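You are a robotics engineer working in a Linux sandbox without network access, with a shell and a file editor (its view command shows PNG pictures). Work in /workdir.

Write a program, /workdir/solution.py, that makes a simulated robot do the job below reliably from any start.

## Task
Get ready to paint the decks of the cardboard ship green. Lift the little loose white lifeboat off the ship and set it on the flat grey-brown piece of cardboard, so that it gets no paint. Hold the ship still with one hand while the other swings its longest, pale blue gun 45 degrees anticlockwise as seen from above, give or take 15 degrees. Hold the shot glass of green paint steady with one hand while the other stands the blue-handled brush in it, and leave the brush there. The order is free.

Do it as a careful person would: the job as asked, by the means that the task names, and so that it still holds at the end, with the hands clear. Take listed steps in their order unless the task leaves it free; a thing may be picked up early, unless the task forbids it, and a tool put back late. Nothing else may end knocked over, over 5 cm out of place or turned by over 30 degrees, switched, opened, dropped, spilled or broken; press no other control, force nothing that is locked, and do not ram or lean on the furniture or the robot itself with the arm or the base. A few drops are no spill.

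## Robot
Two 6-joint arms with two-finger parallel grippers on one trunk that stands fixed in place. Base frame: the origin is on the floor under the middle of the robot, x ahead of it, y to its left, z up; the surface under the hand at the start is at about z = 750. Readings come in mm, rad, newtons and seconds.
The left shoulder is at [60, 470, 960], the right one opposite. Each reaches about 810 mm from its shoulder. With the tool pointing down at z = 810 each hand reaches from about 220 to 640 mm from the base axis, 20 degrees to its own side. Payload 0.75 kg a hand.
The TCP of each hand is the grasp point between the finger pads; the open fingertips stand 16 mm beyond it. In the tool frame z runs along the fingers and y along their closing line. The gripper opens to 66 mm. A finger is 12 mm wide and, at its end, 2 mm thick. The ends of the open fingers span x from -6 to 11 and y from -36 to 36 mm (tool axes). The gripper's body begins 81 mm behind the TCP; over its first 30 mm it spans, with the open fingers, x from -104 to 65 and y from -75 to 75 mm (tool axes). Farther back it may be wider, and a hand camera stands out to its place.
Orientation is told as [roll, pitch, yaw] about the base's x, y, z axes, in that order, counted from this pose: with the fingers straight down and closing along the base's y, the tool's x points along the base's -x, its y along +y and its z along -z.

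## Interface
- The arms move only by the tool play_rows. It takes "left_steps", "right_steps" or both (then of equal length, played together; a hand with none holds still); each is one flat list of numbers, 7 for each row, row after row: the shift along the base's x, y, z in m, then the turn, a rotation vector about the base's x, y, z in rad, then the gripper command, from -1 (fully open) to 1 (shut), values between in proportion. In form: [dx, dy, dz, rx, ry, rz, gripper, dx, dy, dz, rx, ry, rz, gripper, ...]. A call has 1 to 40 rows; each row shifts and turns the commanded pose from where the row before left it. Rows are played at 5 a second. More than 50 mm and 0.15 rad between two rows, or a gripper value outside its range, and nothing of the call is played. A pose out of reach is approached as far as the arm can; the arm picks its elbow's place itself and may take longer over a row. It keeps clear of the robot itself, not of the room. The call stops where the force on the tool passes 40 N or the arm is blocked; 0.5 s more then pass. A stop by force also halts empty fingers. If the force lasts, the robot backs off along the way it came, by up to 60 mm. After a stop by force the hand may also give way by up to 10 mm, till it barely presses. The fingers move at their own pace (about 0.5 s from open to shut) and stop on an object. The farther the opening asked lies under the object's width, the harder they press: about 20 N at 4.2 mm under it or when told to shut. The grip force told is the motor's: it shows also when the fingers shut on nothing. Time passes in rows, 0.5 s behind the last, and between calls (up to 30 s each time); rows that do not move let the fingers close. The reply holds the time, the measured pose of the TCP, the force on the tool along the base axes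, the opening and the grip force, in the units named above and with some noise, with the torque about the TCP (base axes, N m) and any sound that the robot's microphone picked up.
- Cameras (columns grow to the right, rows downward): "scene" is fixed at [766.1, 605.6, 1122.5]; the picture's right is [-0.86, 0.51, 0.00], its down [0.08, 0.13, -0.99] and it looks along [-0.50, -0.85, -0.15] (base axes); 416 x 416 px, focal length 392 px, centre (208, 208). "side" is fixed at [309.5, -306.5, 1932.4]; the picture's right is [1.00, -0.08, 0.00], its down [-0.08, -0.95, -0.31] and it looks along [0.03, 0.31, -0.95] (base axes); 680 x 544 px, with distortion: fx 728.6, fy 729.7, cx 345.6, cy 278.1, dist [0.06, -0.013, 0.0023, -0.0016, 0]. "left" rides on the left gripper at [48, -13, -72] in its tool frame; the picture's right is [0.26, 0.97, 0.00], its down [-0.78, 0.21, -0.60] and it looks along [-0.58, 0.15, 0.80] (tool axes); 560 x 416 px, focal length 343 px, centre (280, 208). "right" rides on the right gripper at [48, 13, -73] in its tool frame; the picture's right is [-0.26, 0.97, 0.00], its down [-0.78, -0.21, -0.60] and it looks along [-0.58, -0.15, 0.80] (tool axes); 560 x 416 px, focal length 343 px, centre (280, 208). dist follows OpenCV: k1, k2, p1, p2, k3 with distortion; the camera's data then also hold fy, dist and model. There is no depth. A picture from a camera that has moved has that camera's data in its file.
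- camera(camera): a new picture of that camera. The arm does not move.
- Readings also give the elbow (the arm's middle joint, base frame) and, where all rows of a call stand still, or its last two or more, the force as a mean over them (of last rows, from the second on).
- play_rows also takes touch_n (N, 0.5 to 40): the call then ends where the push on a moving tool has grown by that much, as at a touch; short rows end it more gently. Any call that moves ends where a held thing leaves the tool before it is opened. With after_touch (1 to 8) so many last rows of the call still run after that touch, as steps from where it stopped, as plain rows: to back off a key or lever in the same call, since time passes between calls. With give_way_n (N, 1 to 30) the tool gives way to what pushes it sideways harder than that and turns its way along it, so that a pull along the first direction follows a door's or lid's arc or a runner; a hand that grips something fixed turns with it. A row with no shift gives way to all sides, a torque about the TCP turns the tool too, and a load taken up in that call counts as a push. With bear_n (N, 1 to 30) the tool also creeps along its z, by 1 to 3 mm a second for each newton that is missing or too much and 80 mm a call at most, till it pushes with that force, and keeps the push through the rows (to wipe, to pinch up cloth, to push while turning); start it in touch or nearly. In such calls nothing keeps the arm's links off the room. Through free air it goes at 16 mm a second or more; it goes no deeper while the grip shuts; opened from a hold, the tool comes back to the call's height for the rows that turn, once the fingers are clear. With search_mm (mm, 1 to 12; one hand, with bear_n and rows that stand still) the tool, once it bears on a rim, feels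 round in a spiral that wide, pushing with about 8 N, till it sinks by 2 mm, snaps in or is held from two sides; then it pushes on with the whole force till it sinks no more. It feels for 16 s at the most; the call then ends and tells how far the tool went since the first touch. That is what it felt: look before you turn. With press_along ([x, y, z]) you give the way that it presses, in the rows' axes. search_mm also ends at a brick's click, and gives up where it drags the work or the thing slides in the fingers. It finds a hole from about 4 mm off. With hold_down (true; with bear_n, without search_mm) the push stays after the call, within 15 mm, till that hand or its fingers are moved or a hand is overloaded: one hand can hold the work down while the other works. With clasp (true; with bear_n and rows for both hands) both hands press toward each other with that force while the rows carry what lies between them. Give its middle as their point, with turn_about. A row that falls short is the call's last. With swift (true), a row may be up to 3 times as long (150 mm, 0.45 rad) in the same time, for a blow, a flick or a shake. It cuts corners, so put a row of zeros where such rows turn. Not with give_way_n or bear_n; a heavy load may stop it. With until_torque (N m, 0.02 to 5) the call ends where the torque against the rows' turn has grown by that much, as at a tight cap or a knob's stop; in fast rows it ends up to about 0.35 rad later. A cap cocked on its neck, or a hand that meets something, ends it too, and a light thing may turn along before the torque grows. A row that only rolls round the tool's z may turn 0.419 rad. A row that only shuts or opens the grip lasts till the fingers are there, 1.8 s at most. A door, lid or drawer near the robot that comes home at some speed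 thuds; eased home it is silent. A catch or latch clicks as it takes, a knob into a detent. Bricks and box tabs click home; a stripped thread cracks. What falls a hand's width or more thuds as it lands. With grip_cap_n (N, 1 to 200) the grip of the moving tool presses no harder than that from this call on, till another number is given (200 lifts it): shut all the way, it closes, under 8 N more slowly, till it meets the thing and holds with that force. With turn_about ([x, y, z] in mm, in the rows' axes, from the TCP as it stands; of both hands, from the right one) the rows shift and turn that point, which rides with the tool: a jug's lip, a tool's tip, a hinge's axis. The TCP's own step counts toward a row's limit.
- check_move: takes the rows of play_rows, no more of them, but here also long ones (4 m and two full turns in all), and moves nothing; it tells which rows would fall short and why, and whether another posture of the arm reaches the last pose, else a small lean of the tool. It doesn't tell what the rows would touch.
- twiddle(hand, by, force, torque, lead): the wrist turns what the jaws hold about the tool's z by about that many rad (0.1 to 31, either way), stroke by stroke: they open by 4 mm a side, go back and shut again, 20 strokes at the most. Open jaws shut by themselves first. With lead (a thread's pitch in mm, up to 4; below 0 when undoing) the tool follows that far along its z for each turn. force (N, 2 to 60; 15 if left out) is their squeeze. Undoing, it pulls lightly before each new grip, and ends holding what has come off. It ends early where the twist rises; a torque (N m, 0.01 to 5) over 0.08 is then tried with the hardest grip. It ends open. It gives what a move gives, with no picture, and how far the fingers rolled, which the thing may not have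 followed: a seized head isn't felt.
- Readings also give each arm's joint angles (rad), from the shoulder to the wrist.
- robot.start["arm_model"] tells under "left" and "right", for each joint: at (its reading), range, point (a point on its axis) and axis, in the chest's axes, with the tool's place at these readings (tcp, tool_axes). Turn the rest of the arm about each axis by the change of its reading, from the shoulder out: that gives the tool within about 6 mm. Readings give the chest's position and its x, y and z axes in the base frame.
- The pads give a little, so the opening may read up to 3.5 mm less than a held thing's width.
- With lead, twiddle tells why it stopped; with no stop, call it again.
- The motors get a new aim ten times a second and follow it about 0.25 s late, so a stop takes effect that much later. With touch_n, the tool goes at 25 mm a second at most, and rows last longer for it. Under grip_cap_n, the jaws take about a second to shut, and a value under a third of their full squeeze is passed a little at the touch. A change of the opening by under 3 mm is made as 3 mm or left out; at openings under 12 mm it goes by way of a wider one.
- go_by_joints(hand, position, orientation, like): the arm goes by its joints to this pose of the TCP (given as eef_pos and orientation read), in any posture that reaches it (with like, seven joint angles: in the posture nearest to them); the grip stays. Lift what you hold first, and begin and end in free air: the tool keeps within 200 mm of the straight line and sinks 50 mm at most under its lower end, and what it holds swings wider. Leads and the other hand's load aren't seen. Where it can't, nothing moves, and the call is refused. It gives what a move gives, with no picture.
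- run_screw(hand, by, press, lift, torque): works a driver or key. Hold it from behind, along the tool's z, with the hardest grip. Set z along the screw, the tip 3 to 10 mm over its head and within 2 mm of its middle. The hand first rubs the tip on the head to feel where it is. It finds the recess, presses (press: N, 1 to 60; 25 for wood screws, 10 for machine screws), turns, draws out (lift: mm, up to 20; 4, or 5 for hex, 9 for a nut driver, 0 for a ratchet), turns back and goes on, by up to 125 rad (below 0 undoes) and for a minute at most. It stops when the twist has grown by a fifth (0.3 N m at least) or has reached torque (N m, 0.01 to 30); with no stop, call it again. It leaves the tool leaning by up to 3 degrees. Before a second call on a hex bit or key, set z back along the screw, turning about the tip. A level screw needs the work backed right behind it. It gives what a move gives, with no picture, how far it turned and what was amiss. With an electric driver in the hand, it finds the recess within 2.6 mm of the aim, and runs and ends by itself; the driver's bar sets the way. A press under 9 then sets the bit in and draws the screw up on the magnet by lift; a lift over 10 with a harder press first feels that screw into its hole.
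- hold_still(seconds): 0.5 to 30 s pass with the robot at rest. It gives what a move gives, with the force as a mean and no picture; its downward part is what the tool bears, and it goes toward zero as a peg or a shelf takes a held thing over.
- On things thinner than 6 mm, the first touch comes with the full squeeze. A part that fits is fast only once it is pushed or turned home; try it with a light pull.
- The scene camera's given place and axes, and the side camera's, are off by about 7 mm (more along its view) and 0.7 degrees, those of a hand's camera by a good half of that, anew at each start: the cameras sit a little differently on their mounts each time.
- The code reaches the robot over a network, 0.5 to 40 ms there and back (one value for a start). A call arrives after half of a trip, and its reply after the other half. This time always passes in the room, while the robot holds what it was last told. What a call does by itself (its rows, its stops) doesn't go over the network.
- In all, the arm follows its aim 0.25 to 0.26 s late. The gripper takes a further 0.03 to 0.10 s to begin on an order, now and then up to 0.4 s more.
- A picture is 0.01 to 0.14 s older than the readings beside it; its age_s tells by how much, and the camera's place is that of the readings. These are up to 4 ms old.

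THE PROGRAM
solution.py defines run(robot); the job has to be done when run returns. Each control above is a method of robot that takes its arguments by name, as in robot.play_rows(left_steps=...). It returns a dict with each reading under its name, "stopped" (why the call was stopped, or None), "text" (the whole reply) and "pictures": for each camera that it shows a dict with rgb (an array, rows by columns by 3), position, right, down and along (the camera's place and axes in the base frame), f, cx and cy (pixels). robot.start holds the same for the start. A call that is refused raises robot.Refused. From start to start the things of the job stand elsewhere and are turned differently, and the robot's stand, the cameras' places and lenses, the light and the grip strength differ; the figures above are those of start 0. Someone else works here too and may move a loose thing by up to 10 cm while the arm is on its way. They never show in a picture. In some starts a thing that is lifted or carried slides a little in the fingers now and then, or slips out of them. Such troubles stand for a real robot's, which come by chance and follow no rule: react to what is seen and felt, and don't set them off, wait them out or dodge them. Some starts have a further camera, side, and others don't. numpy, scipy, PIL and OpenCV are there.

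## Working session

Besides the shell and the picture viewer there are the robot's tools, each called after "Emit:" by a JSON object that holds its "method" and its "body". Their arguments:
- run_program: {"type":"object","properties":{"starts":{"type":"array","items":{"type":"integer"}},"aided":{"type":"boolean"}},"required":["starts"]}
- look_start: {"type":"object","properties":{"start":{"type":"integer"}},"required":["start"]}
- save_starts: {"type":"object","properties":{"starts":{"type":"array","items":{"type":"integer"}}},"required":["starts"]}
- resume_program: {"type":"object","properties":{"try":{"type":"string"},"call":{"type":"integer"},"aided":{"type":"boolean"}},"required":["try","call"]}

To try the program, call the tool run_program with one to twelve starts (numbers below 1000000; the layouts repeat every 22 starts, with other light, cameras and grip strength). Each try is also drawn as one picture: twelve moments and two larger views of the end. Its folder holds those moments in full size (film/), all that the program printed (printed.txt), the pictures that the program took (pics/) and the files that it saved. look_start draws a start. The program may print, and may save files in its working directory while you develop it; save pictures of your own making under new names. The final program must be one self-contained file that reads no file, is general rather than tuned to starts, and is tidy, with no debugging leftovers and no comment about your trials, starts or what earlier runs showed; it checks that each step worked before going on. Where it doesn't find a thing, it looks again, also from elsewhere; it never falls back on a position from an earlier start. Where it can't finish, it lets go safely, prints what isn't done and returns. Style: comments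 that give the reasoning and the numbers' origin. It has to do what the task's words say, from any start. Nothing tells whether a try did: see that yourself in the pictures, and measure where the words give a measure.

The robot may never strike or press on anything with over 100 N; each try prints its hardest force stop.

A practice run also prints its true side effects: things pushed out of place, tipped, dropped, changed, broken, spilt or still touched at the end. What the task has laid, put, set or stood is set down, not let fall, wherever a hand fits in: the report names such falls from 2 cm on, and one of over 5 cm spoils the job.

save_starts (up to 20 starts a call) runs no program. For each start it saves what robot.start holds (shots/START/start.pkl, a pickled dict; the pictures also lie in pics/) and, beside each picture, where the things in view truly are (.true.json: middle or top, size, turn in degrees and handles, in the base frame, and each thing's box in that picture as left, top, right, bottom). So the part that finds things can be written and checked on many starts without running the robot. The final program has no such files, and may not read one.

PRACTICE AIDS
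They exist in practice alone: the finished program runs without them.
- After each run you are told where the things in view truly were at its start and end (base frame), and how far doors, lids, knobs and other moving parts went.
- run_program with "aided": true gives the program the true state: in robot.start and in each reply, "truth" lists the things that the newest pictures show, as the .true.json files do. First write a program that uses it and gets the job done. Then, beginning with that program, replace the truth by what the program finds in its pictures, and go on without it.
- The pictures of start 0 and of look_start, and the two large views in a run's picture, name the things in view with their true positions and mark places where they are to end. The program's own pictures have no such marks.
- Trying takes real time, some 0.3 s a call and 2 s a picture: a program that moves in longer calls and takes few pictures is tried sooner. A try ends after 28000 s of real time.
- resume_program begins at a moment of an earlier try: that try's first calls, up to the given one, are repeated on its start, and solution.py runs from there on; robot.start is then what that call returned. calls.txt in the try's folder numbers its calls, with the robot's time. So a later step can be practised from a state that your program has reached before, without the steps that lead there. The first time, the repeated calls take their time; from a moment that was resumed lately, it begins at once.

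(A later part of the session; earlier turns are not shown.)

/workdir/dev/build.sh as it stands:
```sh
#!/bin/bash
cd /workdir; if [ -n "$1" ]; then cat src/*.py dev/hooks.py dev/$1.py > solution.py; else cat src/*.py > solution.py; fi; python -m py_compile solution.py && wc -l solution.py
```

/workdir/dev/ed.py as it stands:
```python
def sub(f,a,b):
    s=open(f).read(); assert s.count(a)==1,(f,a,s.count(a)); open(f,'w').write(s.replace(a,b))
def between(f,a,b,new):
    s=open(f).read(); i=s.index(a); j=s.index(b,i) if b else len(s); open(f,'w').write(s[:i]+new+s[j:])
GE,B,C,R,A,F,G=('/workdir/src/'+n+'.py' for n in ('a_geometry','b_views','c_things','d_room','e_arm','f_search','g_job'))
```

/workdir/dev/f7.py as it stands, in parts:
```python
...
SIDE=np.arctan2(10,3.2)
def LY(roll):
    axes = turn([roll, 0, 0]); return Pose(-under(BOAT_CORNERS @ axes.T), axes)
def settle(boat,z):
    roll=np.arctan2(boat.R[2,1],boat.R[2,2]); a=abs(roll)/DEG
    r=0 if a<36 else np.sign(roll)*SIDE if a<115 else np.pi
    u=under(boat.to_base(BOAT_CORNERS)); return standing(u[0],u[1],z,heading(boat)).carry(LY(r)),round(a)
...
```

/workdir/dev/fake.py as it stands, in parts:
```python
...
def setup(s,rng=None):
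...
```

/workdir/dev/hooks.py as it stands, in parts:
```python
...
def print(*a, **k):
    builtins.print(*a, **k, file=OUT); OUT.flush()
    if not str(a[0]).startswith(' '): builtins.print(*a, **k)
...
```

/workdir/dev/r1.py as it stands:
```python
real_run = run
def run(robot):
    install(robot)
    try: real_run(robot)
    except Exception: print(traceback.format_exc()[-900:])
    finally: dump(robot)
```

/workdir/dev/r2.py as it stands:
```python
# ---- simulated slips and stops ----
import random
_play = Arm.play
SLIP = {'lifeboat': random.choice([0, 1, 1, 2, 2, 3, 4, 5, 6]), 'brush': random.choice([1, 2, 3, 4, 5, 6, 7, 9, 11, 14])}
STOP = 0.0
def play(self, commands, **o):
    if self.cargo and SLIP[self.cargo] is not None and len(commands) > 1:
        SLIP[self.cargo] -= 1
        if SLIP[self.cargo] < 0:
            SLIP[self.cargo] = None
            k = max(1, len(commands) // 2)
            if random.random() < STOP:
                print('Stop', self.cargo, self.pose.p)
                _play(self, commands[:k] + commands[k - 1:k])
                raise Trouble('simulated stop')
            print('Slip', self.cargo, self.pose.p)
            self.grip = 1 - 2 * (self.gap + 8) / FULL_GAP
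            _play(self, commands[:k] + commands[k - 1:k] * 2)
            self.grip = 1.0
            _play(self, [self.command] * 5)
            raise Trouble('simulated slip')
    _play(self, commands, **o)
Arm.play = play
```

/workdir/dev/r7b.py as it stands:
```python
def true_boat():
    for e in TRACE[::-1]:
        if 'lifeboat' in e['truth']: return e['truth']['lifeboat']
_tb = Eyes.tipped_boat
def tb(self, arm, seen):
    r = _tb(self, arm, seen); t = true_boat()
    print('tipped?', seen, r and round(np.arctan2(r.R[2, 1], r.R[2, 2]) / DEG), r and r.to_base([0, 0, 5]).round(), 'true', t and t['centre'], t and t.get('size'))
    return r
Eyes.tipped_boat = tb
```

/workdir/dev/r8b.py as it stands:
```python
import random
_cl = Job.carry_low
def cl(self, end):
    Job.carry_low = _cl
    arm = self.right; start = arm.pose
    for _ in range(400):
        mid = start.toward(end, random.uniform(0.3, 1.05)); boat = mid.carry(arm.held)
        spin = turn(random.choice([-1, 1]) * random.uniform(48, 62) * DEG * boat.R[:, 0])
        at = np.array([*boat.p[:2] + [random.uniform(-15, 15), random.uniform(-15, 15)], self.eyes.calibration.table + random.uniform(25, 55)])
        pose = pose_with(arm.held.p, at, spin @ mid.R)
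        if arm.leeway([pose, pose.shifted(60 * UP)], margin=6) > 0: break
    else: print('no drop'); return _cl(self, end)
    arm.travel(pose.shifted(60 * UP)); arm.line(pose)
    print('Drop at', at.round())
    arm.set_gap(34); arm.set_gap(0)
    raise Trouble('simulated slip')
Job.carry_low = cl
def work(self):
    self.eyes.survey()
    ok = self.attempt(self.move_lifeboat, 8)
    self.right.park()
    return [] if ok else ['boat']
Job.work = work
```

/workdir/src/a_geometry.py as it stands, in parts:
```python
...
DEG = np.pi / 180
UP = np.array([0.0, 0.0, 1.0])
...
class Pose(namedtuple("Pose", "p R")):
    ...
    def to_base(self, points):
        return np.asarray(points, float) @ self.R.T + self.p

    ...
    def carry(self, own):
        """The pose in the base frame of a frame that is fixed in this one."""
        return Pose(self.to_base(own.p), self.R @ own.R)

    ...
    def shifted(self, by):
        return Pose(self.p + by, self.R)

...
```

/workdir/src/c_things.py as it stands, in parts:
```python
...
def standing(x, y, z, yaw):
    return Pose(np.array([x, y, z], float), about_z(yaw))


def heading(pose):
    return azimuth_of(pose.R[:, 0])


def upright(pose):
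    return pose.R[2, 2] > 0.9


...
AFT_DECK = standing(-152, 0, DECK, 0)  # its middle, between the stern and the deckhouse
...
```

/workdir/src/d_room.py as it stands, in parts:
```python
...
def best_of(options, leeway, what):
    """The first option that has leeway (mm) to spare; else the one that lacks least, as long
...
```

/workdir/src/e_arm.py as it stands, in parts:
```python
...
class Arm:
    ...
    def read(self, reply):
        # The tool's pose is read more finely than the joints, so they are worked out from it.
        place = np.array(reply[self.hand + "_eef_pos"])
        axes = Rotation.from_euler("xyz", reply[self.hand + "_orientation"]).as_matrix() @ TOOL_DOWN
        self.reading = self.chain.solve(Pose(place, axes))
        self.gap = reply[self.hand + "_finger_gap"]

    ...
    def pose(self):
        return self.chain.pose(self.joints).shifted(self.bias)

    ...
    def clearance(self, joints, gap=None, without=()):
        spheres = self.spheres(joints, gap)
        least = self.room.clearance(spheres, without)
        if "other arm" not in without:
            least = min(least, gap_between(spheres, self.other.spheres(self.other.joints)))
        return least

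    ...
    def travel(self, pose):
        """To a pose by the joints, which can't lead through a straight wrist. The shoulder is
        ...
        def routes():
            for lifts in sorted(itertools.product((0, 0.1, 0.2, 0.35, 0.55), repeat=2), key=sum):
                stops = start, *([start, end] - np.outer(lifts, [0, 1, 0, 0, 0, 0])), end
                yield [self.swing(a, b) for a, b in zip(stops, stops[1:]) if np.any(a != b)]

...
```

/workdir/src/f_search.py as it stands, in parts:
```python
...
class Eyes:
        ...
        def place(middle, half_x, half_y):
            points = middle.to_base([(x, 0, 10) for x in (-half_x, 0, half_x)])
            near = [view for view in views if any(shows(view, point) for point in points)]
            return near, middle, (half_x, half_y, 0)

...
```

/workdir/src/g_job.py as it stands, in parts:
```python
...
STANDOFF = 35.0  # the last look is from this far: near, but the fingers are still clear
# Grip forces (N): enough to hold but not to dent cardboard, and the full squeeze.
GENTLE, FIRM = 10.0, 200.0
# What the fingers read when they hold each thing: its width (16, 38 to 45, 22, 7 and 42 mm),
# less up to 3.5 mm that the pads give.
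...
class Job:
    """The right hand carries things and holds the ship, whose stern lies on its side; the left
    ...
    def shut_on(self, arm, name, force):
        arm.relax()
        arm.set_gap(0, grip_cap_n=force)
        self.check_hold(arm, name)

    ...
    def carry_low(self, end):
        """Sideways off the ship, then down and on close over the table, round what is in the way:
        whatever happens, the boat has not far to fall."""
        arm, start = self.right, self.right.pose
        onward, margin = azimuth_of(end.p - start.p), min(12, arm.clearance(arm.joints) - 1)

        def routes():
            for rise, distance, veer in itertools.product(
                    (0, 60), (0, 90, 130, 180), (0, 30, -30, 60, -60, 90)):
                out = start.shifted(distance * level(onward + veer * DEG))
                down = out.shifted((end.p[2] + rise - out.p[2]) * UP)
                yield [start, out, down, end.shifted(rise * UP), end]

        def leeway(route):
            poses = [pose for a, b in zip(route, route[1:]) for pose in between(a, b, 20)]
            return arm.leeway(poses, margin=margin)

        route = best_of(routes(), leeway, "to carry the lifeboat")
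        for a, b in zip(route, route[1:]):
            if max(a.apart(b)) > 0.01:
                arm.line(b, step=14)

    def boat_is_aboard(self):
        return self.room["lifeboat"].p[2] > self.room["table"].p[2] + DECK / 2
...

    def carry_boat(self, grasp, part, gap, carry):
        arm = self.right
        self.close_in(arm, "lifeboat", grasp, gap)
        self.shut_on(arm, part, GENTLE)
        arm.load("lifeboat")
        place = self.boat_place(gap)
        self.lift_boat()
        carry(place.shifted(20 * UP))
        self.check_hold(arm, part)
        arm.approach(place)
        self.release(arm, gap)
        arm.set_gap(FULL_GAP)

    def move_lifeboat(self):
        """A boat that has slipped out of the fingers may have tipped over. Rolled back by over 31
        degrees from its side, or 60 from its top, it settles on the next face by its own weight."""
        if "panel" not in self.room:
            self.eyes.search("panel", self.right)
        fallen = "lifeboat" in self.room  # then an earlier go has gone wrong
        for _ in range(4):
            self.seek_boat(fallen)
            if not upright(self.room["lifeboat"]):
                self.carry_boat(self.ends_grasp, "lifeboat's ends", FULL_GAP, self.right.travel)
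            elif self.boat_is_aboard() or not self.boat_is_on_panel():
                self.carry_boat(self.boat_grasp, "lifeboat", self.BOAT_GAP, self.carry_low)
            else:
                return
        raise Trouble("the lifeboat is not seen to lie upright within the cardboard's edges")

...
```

```bash
cd /workdir/dev; cat > /tmp/e.py <<'EOF'
from ed import *
sub(G,'''        route = best_of(routes(), leeway, "to carry the lifeboat")
        for a, b in zip(route, route[1:]):
''','''        try:
            route = best_of(routes(), leeway, "to carry the lifeboat")
        except Trouble:  # the wrist may have to turn the long way round
            return arm.travel(end)
        for a, b in zip(route, route[1:]):
''')
sub(G,"def carry_boat(self, grasp, part, gap, carry):","def carry_boat(self, grasp, part, gap, force):")
sub(G,"self.shut_on(arm, part, GENTLE)","self.shut_on(arm, part, force)")
sub(G,"        carry(place.shifted(20 * UP))","        self.carry_low(place.shifted(20 * UP))")
sub(G,"FULL_GAP, self.right.travel)","FULL_GAP, LIGHT)")
sub(G,"self.BOAT_GAP, self.carry_low)","self.BOAT_GAP, GENTLE)")
sub(G,'''# Grip forces (N): enough to hold but not to dent cardboard, and the full squeeze.
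GENTLE, FIRM = 10.0, 200.0
''','''# Grip forces (N): for the boat's pointed ends, which more would shoot out of the fingers; enough
# to hold but not to dent cardboard; and the full squeeze.
LIGHT, GENTLE, FIRM = 4.0, 10.0, 200.0
''')
EOF
PYTHONPATH=. python /tmp/e.py
cat > f8.py <<'EOF'
# how often does the end-grip carry need travel, and how high does the boat go?
exec(open('f7.py').read().split('C=collections')[0])
N=collections.Counter(); H=[]
for s in range(int(sys.argv[1]),int(sys.argv[2])):
    rng=np.random.default_rng(s); job,rb,true=setup(s%22); room=job.room; arm=job.right
    where=['panel','table'][s//22%2]; roll=rng.choice([SIDE,-SIDE,SIDE,-SIDE,np.pi])
    if where=='panel': p=room['panel'].to_base([rng.uniform(-50,50),rng.uniform(-25,25),2]); yaw=rng.uniform(0,6.28)
    else:
        while True:
            a,b=room['panel'].p,room['ship'].to_base(AFT_DECK.p); p=a+rng.uniform(0.15,0.9)*(b-a)+rng.uniform(-30,30,3); p[2]=750; yaw=rng.uniform(0,6.28)
            if room.clearance(np.array([[*p,0]])+[0,0,5,0],['table'])>25: break
    if len(sys.argv)>3: yaw=heading(room['ship'])+rng.uniform(-10,50)*DEG+np.pi*rng.integers(2)
    state=[standing(*p,yaw).carry(LY(roll))]; room['lifeboat']=state[0]
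    job.eyes.finders['lifeboat']=lambda *a: state[0]
    job.eyes.tipped_boat=lambda *a: None if upright(state[0]) else state[0]
    def shut(arm,name,*a): rb.hold['right']=44 if 'ends' in name else 14; Job.shut_on(job,arm,name,*a)
    job.shut_on=shut; hist=[round(abs(roll)/DEG)]; top=[0]
    def release(arm,gap):
        if arm.cargo:
            state[0],a=settle(arm.pose.carry(arm.held),752)
            h=max(arm.chain.pose(q).carry(arm.held).p[2] for q in arm.trail)-750; H.append((h,len(arm.trail))); hist.append((a,round(h),len(arm.trail)))
        Job.release(job,arm,gap)
    job.release=release
    ok=False
    for k in range(3):
        try: job.move_lifeboat(); ok=True; break
        except Trouble as e:
            if 'upright' not in str(e): hist.append(str(e)); break
    N[where,ok]+=1
    if not ok: print(s,where,hist)
H=np.array(H); print(N,len(H),'height pct',np.percentile(H[:,0],[25,50,75,90]).round(),'rows',np.percentile(H[:,1],[25,50,75,90]))
EOF
(python -W ignore f8.py 0 66 > /tmp/a0.txt 2>&1 & python -W ignore f8.py 0 66 y > /tmp/a1.txt 2>&1; wait); cat /tmp/a0.txt /tmp/a1.txt
```

```text
0 panel [180, 'there is no room to right the lifeboat']
34 table [72, 'there is no room to right the lifeboat']
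44 panel [72, 'there is no room to right the lifeboat']
50 panel [72, 'there is no room to right the lifeboat']
60 panel [72, 'there is no room to right the lifeboat']
61 panel [72, 'there is no room to right the lifeboat']
Counter({('panel', True): 39, ('table', True): 21, ('panel', False): 5, ('table', False): 1}) 84 height pct [29. 30. 38. 79.] rows [32.  36.  49.5 55. ]
Counter({('panel', True): 44, ('table', True): 22}) 85 height pct [30. 30. 37. 38.] rows [35. 38. 48. 54.]
```

```bash
cd /workdir/dev; sed -i 's/random.uniform(25, 55)/random.uniform(35, 55)/; s/if arm.leeway(\[pose, pose.shifted(60 \* UP)\], margin=6) > 0: break/if arm.leeway([pose, pose.shifted(60 * UP), backed(pose, 70)], margin=6) > 0: break/; s/self.move_lifeboat, 8/self.move_lifeboat, 5/' r8b.py; cat r1.py r7b.py r8b.py > r8.py; cd ..; dev/build.sh r8
```

```text
1986 solution.py
```

Emit:
{"method": "run_program", "body": {"starts": [142,144,137,134,148,149,150,151], "aided": true}}

```text
start 142: the program ran to its end; ended at 473 s after 210 calls; force stops 0; side effects: none; picture: runs/035_start142/film.png
truly, at the start (base frame, mm): lifeboat middle [570.0, -168.0, 806.0], turned -90.0 degrees; cardboard test panel middle [296.0, -85.0, 751.0], turned -31.0 degrees; cardboard ship middle [585.0, -16.0, 843.0], turned -96.0 degrees; gun turret middle [593.0, 71.0, 849.0], turned to 0.0 degrees (shut 0.0, open 70.0); shot glass of paint middle [436.0, 150.0, 775.0], turned -173.0 degrees; flat paint brush middle [459.0, -163.0, 754.0], turned 83.0 degrees; red flag middle [584.0, -38.0, 938.0], turned -96.0 degrees
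truly, at the end (base frame, mm): lifeboat middle [295.0, -89.0, 757.0], turned -13.0 degrees; cardboard test panel middle [296.0, -85.0, 751.0], turned -31.0 degrees; cardboard ship middle [585.0, -16.0, 843.0], turned -96.0 degrees; gun turret middle [593.0, 71.0, 849.0], turned to -0.0 degrees (shut 0.0, open 70.0); shot glass of paint middle [436.0, 150.0, 775.0], turned -173.0 degrees; flat paint brush middle [459.0, -163.0, 754.0], turned 83.0 degrees; round paint brush middle [465.0, -546.0, 753.0], turned 88.0 degrees; red paint pot cap middle [560.0, -565.0, 798.0], turned -90.0 degrees; sponge middle [505.0, -375.0, 766.0]; empty shot glass middle [540.0, -475.0, 775.0], turned -90.0 degrees; red paint pot middle [560.0, -565.0, 775.0], turned -90.0 degrees
truly, parts that move: gun turret turns from 0 (shut) to 70 (open) degrees: 0 at the start, 0 to 0 on the way, -0 at the end; lamp arm turns from 0 (shut) to 35 (open) degrees: 0 at the start, 0 to 0 on the way, 0 at the end
Drop at [ 378. -117.  794.]
Trouble: simulated slip
Trouble: the lifeboat is not to be seen
tipped? False 72 [ 376. -123.  757.] true [379.0, -127.0, 756.0] [46.0, 16.0, 10.0]
tipped? True None None true [295.0, -89.0, 757.0] [46.0, 16.0, 10.0]
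All steps are done and checked.

start 144: the program ran to its end; ended at 256 s after 162 calls; force stops 0; side effects: none; picture: runs/035_start144/film.png
truly, at the start (base frame, mm): lifeboat middle [570.0, -118.0, 806.0], turned -90.0 degrees; cardboard test panel middle [269.0, -11.0, 751.0], turned -137.0 degrees; cardboard ship middle [585.0, 34.0, 843.0], turned -96.0 degrees; gun turret middle [593.0, 121.0, 849.0], turned to 0.0 degrees (shut 0.0, open 70.0); shot glass of paint middle [447.0, 119.0, 775.0], turned -80.0 degrees; flat paint brush middle [397.0, -104.0, 754.0], turned 85.0 degrees; dryer switch middle [565.0, -716.0, 800.0], slid to -0.0 (shut 0.0, open 22.0); red paint pot cap middle [560.0, -515.0, 798.0], turned -90.0 degrees; round paint brush middle [465.0, -496.0, 753.0], turned 88.0 degrees; hair dryer middle [586.0, -673.0, 778.0], turned -90.0 degrees; red paint pot middle [560.0, -515.0, 775.0], turned -90.0 degrees; empty shot glass middle [540.0, -425.0, 775.0], turned -90.0 degrees
truly, at the end (base frame, mm): lifeboat middle [266.0, -10.0, 757.0], turned -49.0 degrees; cardboard test panel middle [269.0, -11.0, 751.0], turned -137.0 degrees; cardboard ship middle [585.0, 34.0, 843.0], turned -96.0 degrees; gun turret middle [593.0, 121.0, 849.0], turned to -0.0 degrees (shut 0.0, open 70.0); shot glass of paint middle [447.0, 119.0, 775.0], turned -80.0 degrees; flat paint brush middle [397.0, -104.0, 754.0], turned 85.0 degrees; round paint brush middle [465.0, -496.0, 753.0], turned 88.0 degrees; red paint pot cap middle [560.0, -515.0, 798.0], turned -90.0 degrees; empty shot glass middle [540.0, -425.0, 775.0], turned -90.0 degrees; sponge middle [505.0, -325.0, 766.0]; red paint pot middle [560.0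, -515.0, 775.0], turned -90.0 degrees
truly, parts that move: gun turret turns from 0 (shut) to 70 (open) degrees: 0 at the start, 0 to 0 on the way, -0 at the end; dryer switch slides from 0 (shut) to 22 (open) mm: -0 at the start, -0 to -0 on the way, -0 at the end; lamp arm turns from 0 (shut) to 35 (open) degrees: 0 at the start, 0 to 0 on the way, 0 at the end
Drop at [378. -72. 797.]
Trouble: simulated slip
tipped? True None None true [371.0, -76.0, 755.0] [46.0, 16.0, 10.0]
tipped? True None None true [266.0, -10.0, 757.0] [46.0, 16.0, 10.0]
All steps are done and checked.

start 137: the program ran to its end; ended at 464 s after 213 calls; force stops 0; side effects: none; picture: runs/035_start137/film.png
truly, at the start (base frame, mm): lifeboat middle [520.0, -118.0, 806.0], turned -90.0 degrees; cardboard test panel middle [270.0, -147.0, 751.0], turned -169.0 degrees; cardboard ship middle [535.0, 34.0, 843.0], turned -96.0 degrees; gun turret middle [543.0, 121.0, 849.0], turned to 0.0 degrees (shut 0.0, open 70.0); shot glass of paint middle [336.0, 113.0, 775.0], turned -11.0 degrees; flat paint brush middle [409.0, -113.0, 754.0], turned 83.0 degrees; red flag middle [534.0, 12.0, 938.0], turned -96.0 degrees; sponge middle [455.0, -325.0, 766.0]
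truly, at the end (base frame, mm): lifeboat middle [289.0, -144.0, 757.0], turned -23.0 degrees; cardboard test panel middle [270.0, -147.0, 751.0], turned -169.0 degrees; cardboard ship middle [535.0, 34.0, 843.0], turned -96.0 degrees; gun turret middle [543.0, 121.0, 849.0], turned to 0.0 degrees (shut 0.0, open 70.0); shot glass of paint middle [336.0, 113.0, 775.0], turned -11.0 degrees; flat paint brush middle [409.0, -113.0, 754.0], turned 83.0 degrees; round paint brush middle [415.0, -496.0, 753.0], turned 88.0 degrees; red paint pot cap middle [510.0, -515.0, 798.0], turned -90.0 degrees; empty shot glass middle [490.0, -425.0, 775.0], turned -90.0 degrees; red paint pot middle [510.0, -515.0, 775.0], turned -90.0 degrees; sponge middle [455.0, -325.0, 766.0]; lamp arm middle [634.0, 418.0, 1353.0], turned to 0.0 degrees (shut 0.0, open 35.0); grey paint pot cap middle [620.0, -500.0, 798.0], turned -90.0 degrees; rinse jar middle [590.0, -360.0, 792.0], turned -90.0 degrees
truly, parts that move: gun turret turns from 0 (shut) to 70 (open) degrees: 0 at the start, 0 to 0 on the way, 0 at the end; lamp arm turns from 0 (shut) to 35 (open) degrees: 0 at the start, 0 to 0 on the way, 0 at the end
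Drop at [ 372. -120.  789.]
Trouble: simulated slip
Trouble: the lifeboat is not to be seen
tipped? False 72 [ 368. -127.  756.] true [372.0, -129.0, 756.0] [46.0, 16.0, 10.0]
tipped? True None None true [289.0, -144.0, 757.0] [46.0, 16.0, 10.0]
All steps are done and checked.

start 134: the program ran to its end; ended at 233 s after 148 calls; force stops 0; side effects: none; picture: runs/035_start134/film.png
truly, at the start (base frame, mm): lifeboat middle [570.0, -118.0, 806.0], turned -90.0 degrees; cardboard test panel middle [256.0, 12.0, 751.0], turned 101.0 degrees; cardboard ship middle [585.0, 34.0, 843.0], turned -96.0 degrees; gun turret middle [593.0, 121.0, 849.0], turned to 0.0 degrees (shut 0.0, open 70.0); shot glass of paint middle [391.0, 107.0, 775.0], turned 154.0 degrees; flat paint brush middle [327.0, -146.0, 754.0], turned 3.0 degrees; red flag middle [584.0, 12.0, 938.0], turned -96.0 degrees
truly, at the end (base frame, mm): lifeboat middle [253.0, 16.0, 757.0], turned -22.0 degrees; cardboard test panel middle [256.0, 12.0, 751.0], turned 101.0 degrees; cardboard ship middle [585.0, 34.0, 843.0], turned -95.0 degrees; gun turret middle [593.0, 121.0, 849.0], turned to 0.0 degrees (shut 0.0, open 70.0); shot glass of paint middle [391.0, 107.0, 775.0], turned 154.0 degrees; flat paint brush middle [327.0, -146.0, 754.0], turned 3.0 degrees; round paint brush middle [465.0, -496.0, 753.0], turned 88.0 degrees; red paint pot cap middle [560.0, -515.0, 798.0], turned -90.0 degrees; empty shot glass middle [540.0, -425.0, 775.0], turned -90.0 degrees; red paint pot middle [560.0, -515.0, 775.0], turned -90.0 degrees; sponge middle [505.0, -325.0, 766.0]
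truly, parts that move: gun turret turns from 0 (shut) to 70 (open) degrees: 0 at the start, 0 to 0 on the way, 0 at the end; dryer switch slides from 0 (shut) to 22 (open) mm: -0 at the start, -0 to -0 on the way, -0 at the end
Drop at [330.  -7. 798.]
Trouble: simulated slip
tipped? True None None true [325.0, -24.0, 755.0] [46.0, 16.0, 10.0]
tipped? True None None true [253.0, 16.0, 757.0] [46.0, 16.0, 10.0]
All steps are done and checked.

start 148: the program ran to its end; ended at 339 s after 185 calls; force stops 0; side effects: none; picture: runs/035_start148/film.png
truly, at the start (base frame, mm): lifeboat middle [520.0, -118.0, 806.0], turned -90.0 degrees; cardboard test panel middle [255.0, -182.0, 751.0], turned -40.0 degrees; cardboard ship middle [535.0, 34.0, 843.0], turned -96.0 degrees; gun turret middle [543.0, 121.0, 849.0], turned to 0.0 degrees (shut 0.0, open 70.0); shot glass of paint middle [402.0, 130.0, 775.0], turned -58.0 degrees; flat paint brush middle [383.0, -61.0, 754.0], turned 89.0 degrees; red flag middle [534.0, 12.0, 938.0], turned -96.0 degrees; sponge middle [455.0, -325.0, 766.0]
truly, at the end (base frame, mm): lifeboat middle [254.0, -183.0, 757.0], turned -74.0 degrees; cardboard test panel middle [255.0, -182.0, 751.0], turned -40.0 degrees; cardboard ship middle [535.0, 34.0, 843.0], turned -96.0 degrees; gun turret middle [543.0, 121.0, 849.0], turned to -0.0 degrees (shut 0.0, open 70.0); shot glass of paint middle [402.0, 130.0, 775.0], turned -58.0 degrees; flat paint brush middle [383.0, -61.0, 754.0], turned 89.0 degrees; round paint brush middle [415.0, -496.0, 753.0], turned 88.0 degrees; red paint pot cap middle [510.0, -515.0, 798.0], turned -90.0 degrees; empty shot glass middle [490.0, -425.0, 775.0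], turned -90.0 degrees; red paint pot middle [510.0, -515.0, 775.0], turned -90.0 degrees; sponge middle [455.0, -325.0, 766.0]; lamp arm middle [634.0, 418.0, 1353.0], turned to 0.0 degrees (shut 0.0, open 35.0); dryer switch middle [515.0, -716.0, 800.0], slid to -0.0 (shut 0.0, open 22.0); grey paint pot cap middle [620.0, -500.0, 798.0], turned -90.0 degrees; rinse jar middle [590.0, -360.0, 792.0], turned -90.0 degrees
truly, parts that move: gun turret turns from 0 (shut) to 70 (open) degrees: 0 at the start, 0 to 0 on the way, -0 at the end; lamp arm turns from 0 (shut) to 35 (open) degrees: 0 at the start, 0 to 0 on the way, 0 at the end; dryer switch slides from 0 (shut) to 22 (open) mm: -0 at the start, -0 to -0 on the way, -0 at the end
Drop at [ 294. -173.  793.]
Trouble: simulated slip
tipped? True -72 [ 290. -177.  758.] true [286.0, -176.0, 759.0] [46.0, 16.0, 10.0]
tipped? True None None true [254.0, -183.0, 757.0] [46.0, 16.0, 10.0]
All steps are done and checked.

start 149: the program ran to its end; ended at 432 s after 224 calls; force stops 0; side effects: none; picture: runs/035_start149/film.png
truly, at the start (base frame, mm): lifeboat middle [570.0, -118.0, 806.0], turned -90.0 degrees; cardboard test panel middle [258.0, 78.0, 751.0], turned 65.0 degrees; cardboard ship middle [585.0, 34.0, 843.0], turned -96.0 degrees; gun turret middle [593.0, 121.0, 849.0], turned to 0.0 degrees (shut 0.0, open 70.0); shot glass of paint middle [398.0, 113.0, 775.0], turned -75.0 degrees; flat paint brush middle [444.0, -147.0, 754.0], turned 76.0 degrees; dryer switch middle [565.0, -716.0, 800.0], slid to -0.0 (shut 0.0, open 22.0); red flag middle [584.0, 12.0, 938.0], turned -96.0 degrees; red paint pot cap middle [560.0, -515.0, 798.0], turned -90.0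 degrees; round paint brush middle [465.0, -496.0, 753.0], turned 88.0 degrees; hair dryer middle [586.0, -673.0, 778.0], turned -90.0 degrees; red paint pot middle [560.0, -515.0, 775.0], turned -90.0 degrees; empty shot glass middle [540.0, -425.0, 775.0], turned -90.0 degrees; glue gun trigger middle [571.0, -940.0, 764.0], slid to -0.0 (shut 0.0, open 11.0)
truly, at the end (base frame, mm): lifeboat middle [255.0, 72.0, 757.0], turned 6.0 degrees; cardboard test panel middle [258.0, 77.0, 751.0], turned 65.0 degrees; cardboard ship middle [585.0, 34.0, 843.0], turned -96.0 degrees; gun turret middle [593.0, 121.0, 849.0], turned to 0.0 degrees (shut 0.0, open 70.0); shot glass of paint middle [398.0, 113.0, 775.0], turned -75.0 degrees; flat paint brush middle [444.0, -147.0, 754.0], turned 76.0 degrees; round paint brush middle [465.0, -496.0, 753.0], turned 88.0 degrees; red paint pot cap middle [560.0, -515.0, 798.0], turned -90.0 degrees; empty shot glass middle [540.0, -425.0, 775.0], turned -90.0 degrees; red paint pot middle [560.0, -515.0, 775.0], turned -90.0 degrees; sponge middle [505.0, -325.0, 766.0]
truly, parts that move: gun turret turns from 0 (shut) to 70 (open) degrees: 0 at the start, 0 to 0 on the way, 0 at the end; dryer switch slides from 0 (shut) to 22 (open) mm: -0 at the start, -0 to -0 on the way, -0 at the end; glue gun trigger slides from 0 (shut) to 11 (open) mm: -0 at the start, -0 to -0 on the way, -0 at the end
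Drop at [407. -24. 787.]
Trouble: simulated slip
Trouble: the lifeboat is not to be seen
tipped? False 72 [411. -27. 757.] true [408.0, -30.0, 756.0] [46.0, 16.0, 10.0]
tipped? True None None true [255.0, 72.0, 757.0] [46.0, 16.0, 10.0]
All steps are done and checked.

start 150: the program ran to its end; ended at 309 s after 172 calls; force stops 0; side effects: none; picture: runs/035_start150/film.png
truly, at the start (base frame, mm): lifeboat middle [520.0, -168.0, 806.0], turned -90.0 degrees; cardboard test panel middle [279.0, -201.0, 751.0], turned 27.0 degrees; cardboard ship middle [535.0, -16.0, 843.0], turned -96.0 degrees; gun turret middle [543.0, 71.0, 849.0], turned to 0.0 degrees (shut 0.0, open 70.0); shot glass of paint middle [352.0, 37.0, 775.0], turned -4.0 degrees; flat paint brush middle [410.0, -163.0, 754.0], turned 83.0 degrees; red flag middle [534.0, -38.0, 938.0], turned -96.0 degrees; sponge middle [455.0, -375.0, 766.0]
truly, at the end (base frame, mm): lifeboat middle [278.0, -195.0, 757.0], turned -41.0 degrees; cardboard test panel middle [279.0, -201.0, 751.0], turned 27.0 degrees; cardboard ship middle [535.0, -16.0, 843.0], turned -95.0 degrees; gun turret middle [543.0, 71.0, 849.0], turned to -0.2 degrees (shut 0.0, open 70.0); shot glass of paint middle [352.0, 37.0, 775.0], turned -4.0 degrees; flat paint brush middle [410.0, -163.0, 754.0], turned 83.0 degrees; round paint brush middle [415.0, -546.0, 753.0], turned 88.0 degrees; red paint pot cap middle [510.0, -565.0, 798.0], turned -90.0 degrees; empty shot glass middle [490.0, -475.0, 775.0], turned -90.0 degrees; sponge middle [455.0, -375.0, 766.0]; red paint pot middle [510.0, -565.0, 775.0], turned -90.0 degrees; rinse jar middle [590.0, -410.0, 792.0], turned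 -90.0 degrees; grey paint pot cap middle [620.0, -550.0, 798.0], turned -90.0 degrees; lamp arm middle [634.0, 369.0, 1353.0], turned to 0.0 degrees (shut 0.0, open 35.0)
truly, parts that move: gun turret turns from 0 (shut) to 70 (open) degrees: 0 at the start, -0.2 to 0 on the way, -0.2 at the end; lamp arm turns from 0 (shut) to 35 (open) degrees: 0 at the start, 0 to 0 on the way, 0 at the end
Drop at [ 330. -179.  796.]
Trouble: simulated slip
tipped? True -72 [ 328. -180.  758.] true [329.0, -180.0, 759.0] [46.0, 16.0, 10.0]
tipped? True None None true [278.0, -195.0, 757.0] [46.0, 16.0, 10.0]
All steps are done and checked.

start 151: the program ran to its end; ended at 238 s after 149 calls; force stops 0; side effects: none; picture: runs/035_start151/film.png
truly, at the start (base frame, mm): lifeboat middle [520.0, -118.0, 806.0], turned -90.0 degrees; cardboard test panel middle [228.0, 76.0, 751.0], turned -20.0 degrees; cardboard ship middle [535.0, 34.0, 843.0], turned -96.0 degrees; gun turret middle [543.0, 121.0, 849.0], turned to 0.0 degrees (shut 0.0, open 70.0); shot glass of paint middle [393.0, 155.0, 775.0], turned -23.0 degrees; flat paint brush middle [410.0, -113.0, 754.0], turned 83.0 degrees; red flag middle [534.0, 12.0, 938.0], turned -96.0 degrees; sponge middle [455.0, -325.0, 766.0]
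truly, at the end (base frame, mm): lifeboat middle [225.0, 77.0, 757.0], turned -53.0 degrees; cardboard test panel middle [228.0, 76.0, 751.0], turned -20.0 degrees; cardboard ship middle [535.0, 34.0, 843.0], turned -96.0 degrees; gun turret middle [543.0, 121.0, 849.0], turned to 0.0 degrees (shut 0.0, open 70.0); shot glass of paint middle [393.0, 155.0, 775.0], turned -23.0 degrees; flat paint brush middle [410.0, -113.0, 754.0], turned 83.0 degrees; round paint brush middle [415.0, -496.0, 753.0], turned 88.0 degrees; red paint pot cap middle [510.0, -515.0, 798.0], turned -90.0 degrees; empty shot glass middle [490.0, -425.0, 775.0], turned -90.0 degrees; red paint pot middle [510.0, -515.0, 775.0], turned -90.0 degrees; sponge middle [455.0, -325.0, 766.0]; grey paint pot cap middle [620.0, -500.0, 798.0], turned -90.0 degrees; rinse jar middle [590.0, -360.0, 792.0], turned -90.0 degrees
truly, parts that move: gun turret turns from 0 (shut) to 70 (open) degrees: 0 at the start, 0 to 0 on the way, 0 at the end
Drop at [330.  -5. 786.]
Trouble: simulated slip
tipped? True None None true [324.0, -9.0, 755.0] [46.0, 16.0, 10.0]
tipped? True None None true [225.0, 77.0, 757.0] [46.0, 16.0, 10.0]
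All steps are done and checked.
```

```bash
cd /workdir; sed -n '/# ---- The lifeboat/,/# ---- The gun/p' src/g_job.py; cp -r src dev/src_035; cd dev; cat r1.py r7b.py r2.py > r3.py; grep -n "^STOP" r3.py; cd ..; dev/build.sh r3
```

```text
    # ---- The lifeboat ----

    BOAT_GAP = 28.0  # 6 mm to spare on each side, and narrow enough to fit beside the ship's rail
    BOAT_LIFT = 17.0  # over the rail (6 mm), with 10 mm for the arm's sag

    def boat_grasp(self):
        """Across the boat, the fingers leaning toward the bow so that the hand clears the mast.
        They end 2 mm over the deck: a push there would tip the ship on its feet."""
        arm, boat = self.right, self.room["lifeboat"]
        along = heading(boat)
        along += np.pi * (np.cos(along - arm.bearing(boat.p) - 30 * DEG) < 0)
        poses = (low_grasp(boat.p + shift * level(along), aim(along + flip, tilt * DEG), 2)
                 for flip in (0, np.pi) for shift in (0, -6, 6, -12, 12)
                 for tilt in (25, 35, 15, 45, 0))
        return best_of(map(straight_in, poses), lambda way: self.room_for(arm, way, self.BOAT_GAP),
                       "to grasp the lifeboat")

    def ends_grasp(self):
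        """By bow and stern, which stand out most near the boat's top. The fingers come from the
        top's side as far as there is room: so much less remains for the wrist to roll it."""
        arm, boat = self.right, self.room["lifeboat"]
        ends, ground = boat.to_base([0, 0, 8.5]), under(boat.to_base(BOAT_CORNERS))[2]
        leans = [aim(heading(boat) + side * DEG, tilt * DEG)
                 for side in (90, -90) for tilt in range(-18, 19, 6)]
        leans.sort(key=lambda axes: tuple(np.round(boat.R[:, 2] @ axes, 2)[::-2]))

        def way(axes):  # the fingertips pass through the ends' line till they are over the ground
            height = low_grasp(ground * UP, axes, 1.2).to_base(TIP)[2]
            return straight_in(backed(pose_with(TIP, ends, axes), (ends[2] - height) / axes[2, 2]))

        return best_of(map(way, leans), lambda way: self.room_for(arm, way, FULL_GAP),
                       "to right the lifeboat")

    def boat_place(self, gap):
        """The hand's pose with the boat on the panel, as near its middle as there is room for, and
        as near upright as the hand can lean before its bracket or camera nears the table."""
        arm, panel, tool = self.right, self.room["panel"], self.right.pose
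        azimuth = azimuth_of(tool.R[:, 1]) - 90 * DEG + arm.bearing(panel.p) - arm.bearing(tool.p)
        tilt = np.clip(np.arctan2(*-arm.held.R[::2, 2]), -40 * DEG, 50 * DEG)
        spots = sorted(itertools.product((0, 20, -20, 35, -35), (0, 12, -12)), key=np.linalg.norm)

        def poses():
            for turns in ((0, -15, 15, -30, 30, -45, 45), range(60, 301, 15)):
                for spot, more in itertools.product(spots, turns):
                    axes = aim(azimuth + more * DEG, tilt)
                    foot = under(arm.held.to_base(BOAT_CORNERS) @ axes.T)
                    yield Pose(panel.to_base([*spot, PANEL + 1]) - foot, axes)

        def leeway(pose):
            in_and_out = [pose.shifted(20 * UP), pose, backed(pose, 2 * STANDOFF)]
            return arm.leeway(in_and_out, gap, ["table"], 12)

        return best_of(poses(), leeway, "to set the lifeboat down")

    def lift_boat(self):
        """Clear of what it lies on; first astern, if it lies under the small guns."""
        arm, grasp, astern = self.right, self.right.pose, -self.room["ship"].R[:, 0]

        def leeway(shift):
            return arm.leeway([grasp.shifted(shift * astern + self.BOAT_LIFT * UP)], margin=6)

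        shift = best_of(range(0, 41, 10), leeway, "to lift the lifeboat")
        if shift:
            arm.line(grasp.shifted(shift * astern + 4 * UP), step=4)
        arm.line(grasp.shifted(shift * astern + self.BOAT_LIFT * UP), step=4)

    def carry_low(self, end):
        """Sideways off the ship, then down and on close over the table, round what is in the way:
        whatever happens, the boat has not far to fall."""
        arm, start = self.right, self.right.pose
        onward, margin = azimuth_of(end.p - start.p), min(12, arm.clearance(arm.joints) - 1)

        def routes():
            for rise, distance, veer in itertools.product(
                    (0, 60), (0, 90, 130, 180), (0, 30, -30, 60, -60, 90)):
                out = start.shifted(distance * level(onward + veer * DEG))
                down = out.shifted((end.p[2] + rise - out.p[2]) * UP)
                yield [start, out, down, end.shifted(rise * UP), end]

        def leeway(route):
            poses = [pose for a, b in zip(route, route[1:]) for pose in between(a, b, 20)]
            return arm.leeway(poses, margin=margin)

        try:
            route = best_of(routes(), leeway, "to carry the lifeboat")
        except Trouble:  # the wrist may have to turn the long way round
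            return arm.travel(end)
        for a, b in zip(route, route[1:]):
            if max(a.apart(b)) > 0.01:
                arm.line(b, step=14)

    def boat_is_aboard(self):
        return self.room["lifeboat"].p[2] > self.room["table"].p[2] + DECK / 2

    def boat_is_on_panel(self):
        panel = self.eyes.note("panel", [self.eyes.last]) or self.eyes.search("panel", self.right)
        ends = panel.to_own(self.room["lifeboat"].to_base([(-22, 0, 0), (22, 0, 0)]))
        return (np.abs(ends[:, :2]) < PANEL_HALF - 8).all()

    def seek_boat(self, fallen):
        """The boat is too small for the survey, so it is sought from close by where it may be."""
        if fallen:  # the way it lay in the fingers tells nothing now
            self.room["lifeboat"] = standing(*self.room["lifeboat"].p, 0)
        deck = self.room["ship"].carry(AFT_DECK)
        seen = worked(self.eyes.search, "lifeboat", self.right, deck, self.room["panel"])
        tipped = None
        if fallen and not (seen and self.boat_is_aboard()):
            tipped = self.eyes.tipped_boat(self.right, seen)
        if tipped:
            self.room["lifeboat"] = tipped
        elif not seen:
            raise Trouble("the lifeboat is lost")

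    def carry_boat(self, grasp, part, gap, force):
        arm = self.right
        self.close_in(arm, "lifeboat", grasp, gap)
        self.shut_on(arm, part, force)
        arm.load("lifeboat")
        place = self.boat_place(gap)
        self.lift_boat()
        self.carry_low(place.shifted(20 * UP))
        self.check_hold(arm, part)
        arm.approach(place)
        self.release(arm, gap)
        arm.set_gap(FULL_GAP)

    def move_lifeboat(self):
        """A boat that has slipped out of the fingers may have tipped over. Rolled back by over 31
        degrees from its side, or 60 from its top, it settles on the next face by its own weight."""
        if "panel" not in self.room:
            self.eyes.search("panel", self.right)
        fallen = "lifeboat" in self.room  # then an earlier go has gone wrong
        for _ in range(4):
            self.seek_boat(fallen)
            if not upright(self.room["lifeboat"]):
                self.carry_boat(self.ends_grasp, "lifeboat's ends", FULL_GAP, LIGHT)
            elif self.boat_is_aboard() or not self.boat_is_on_panel():
                self.carry_boat(self.boat_grasp, "lifeboat", self.BOAT_GAP, GENTLE)
            else:
                return
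        raise Trouble("the lifeboat is not seen to lie upright within the cardboard's edges")

    # ---- The gun ----
20:STOP = 0.0
1986 solution.py
```

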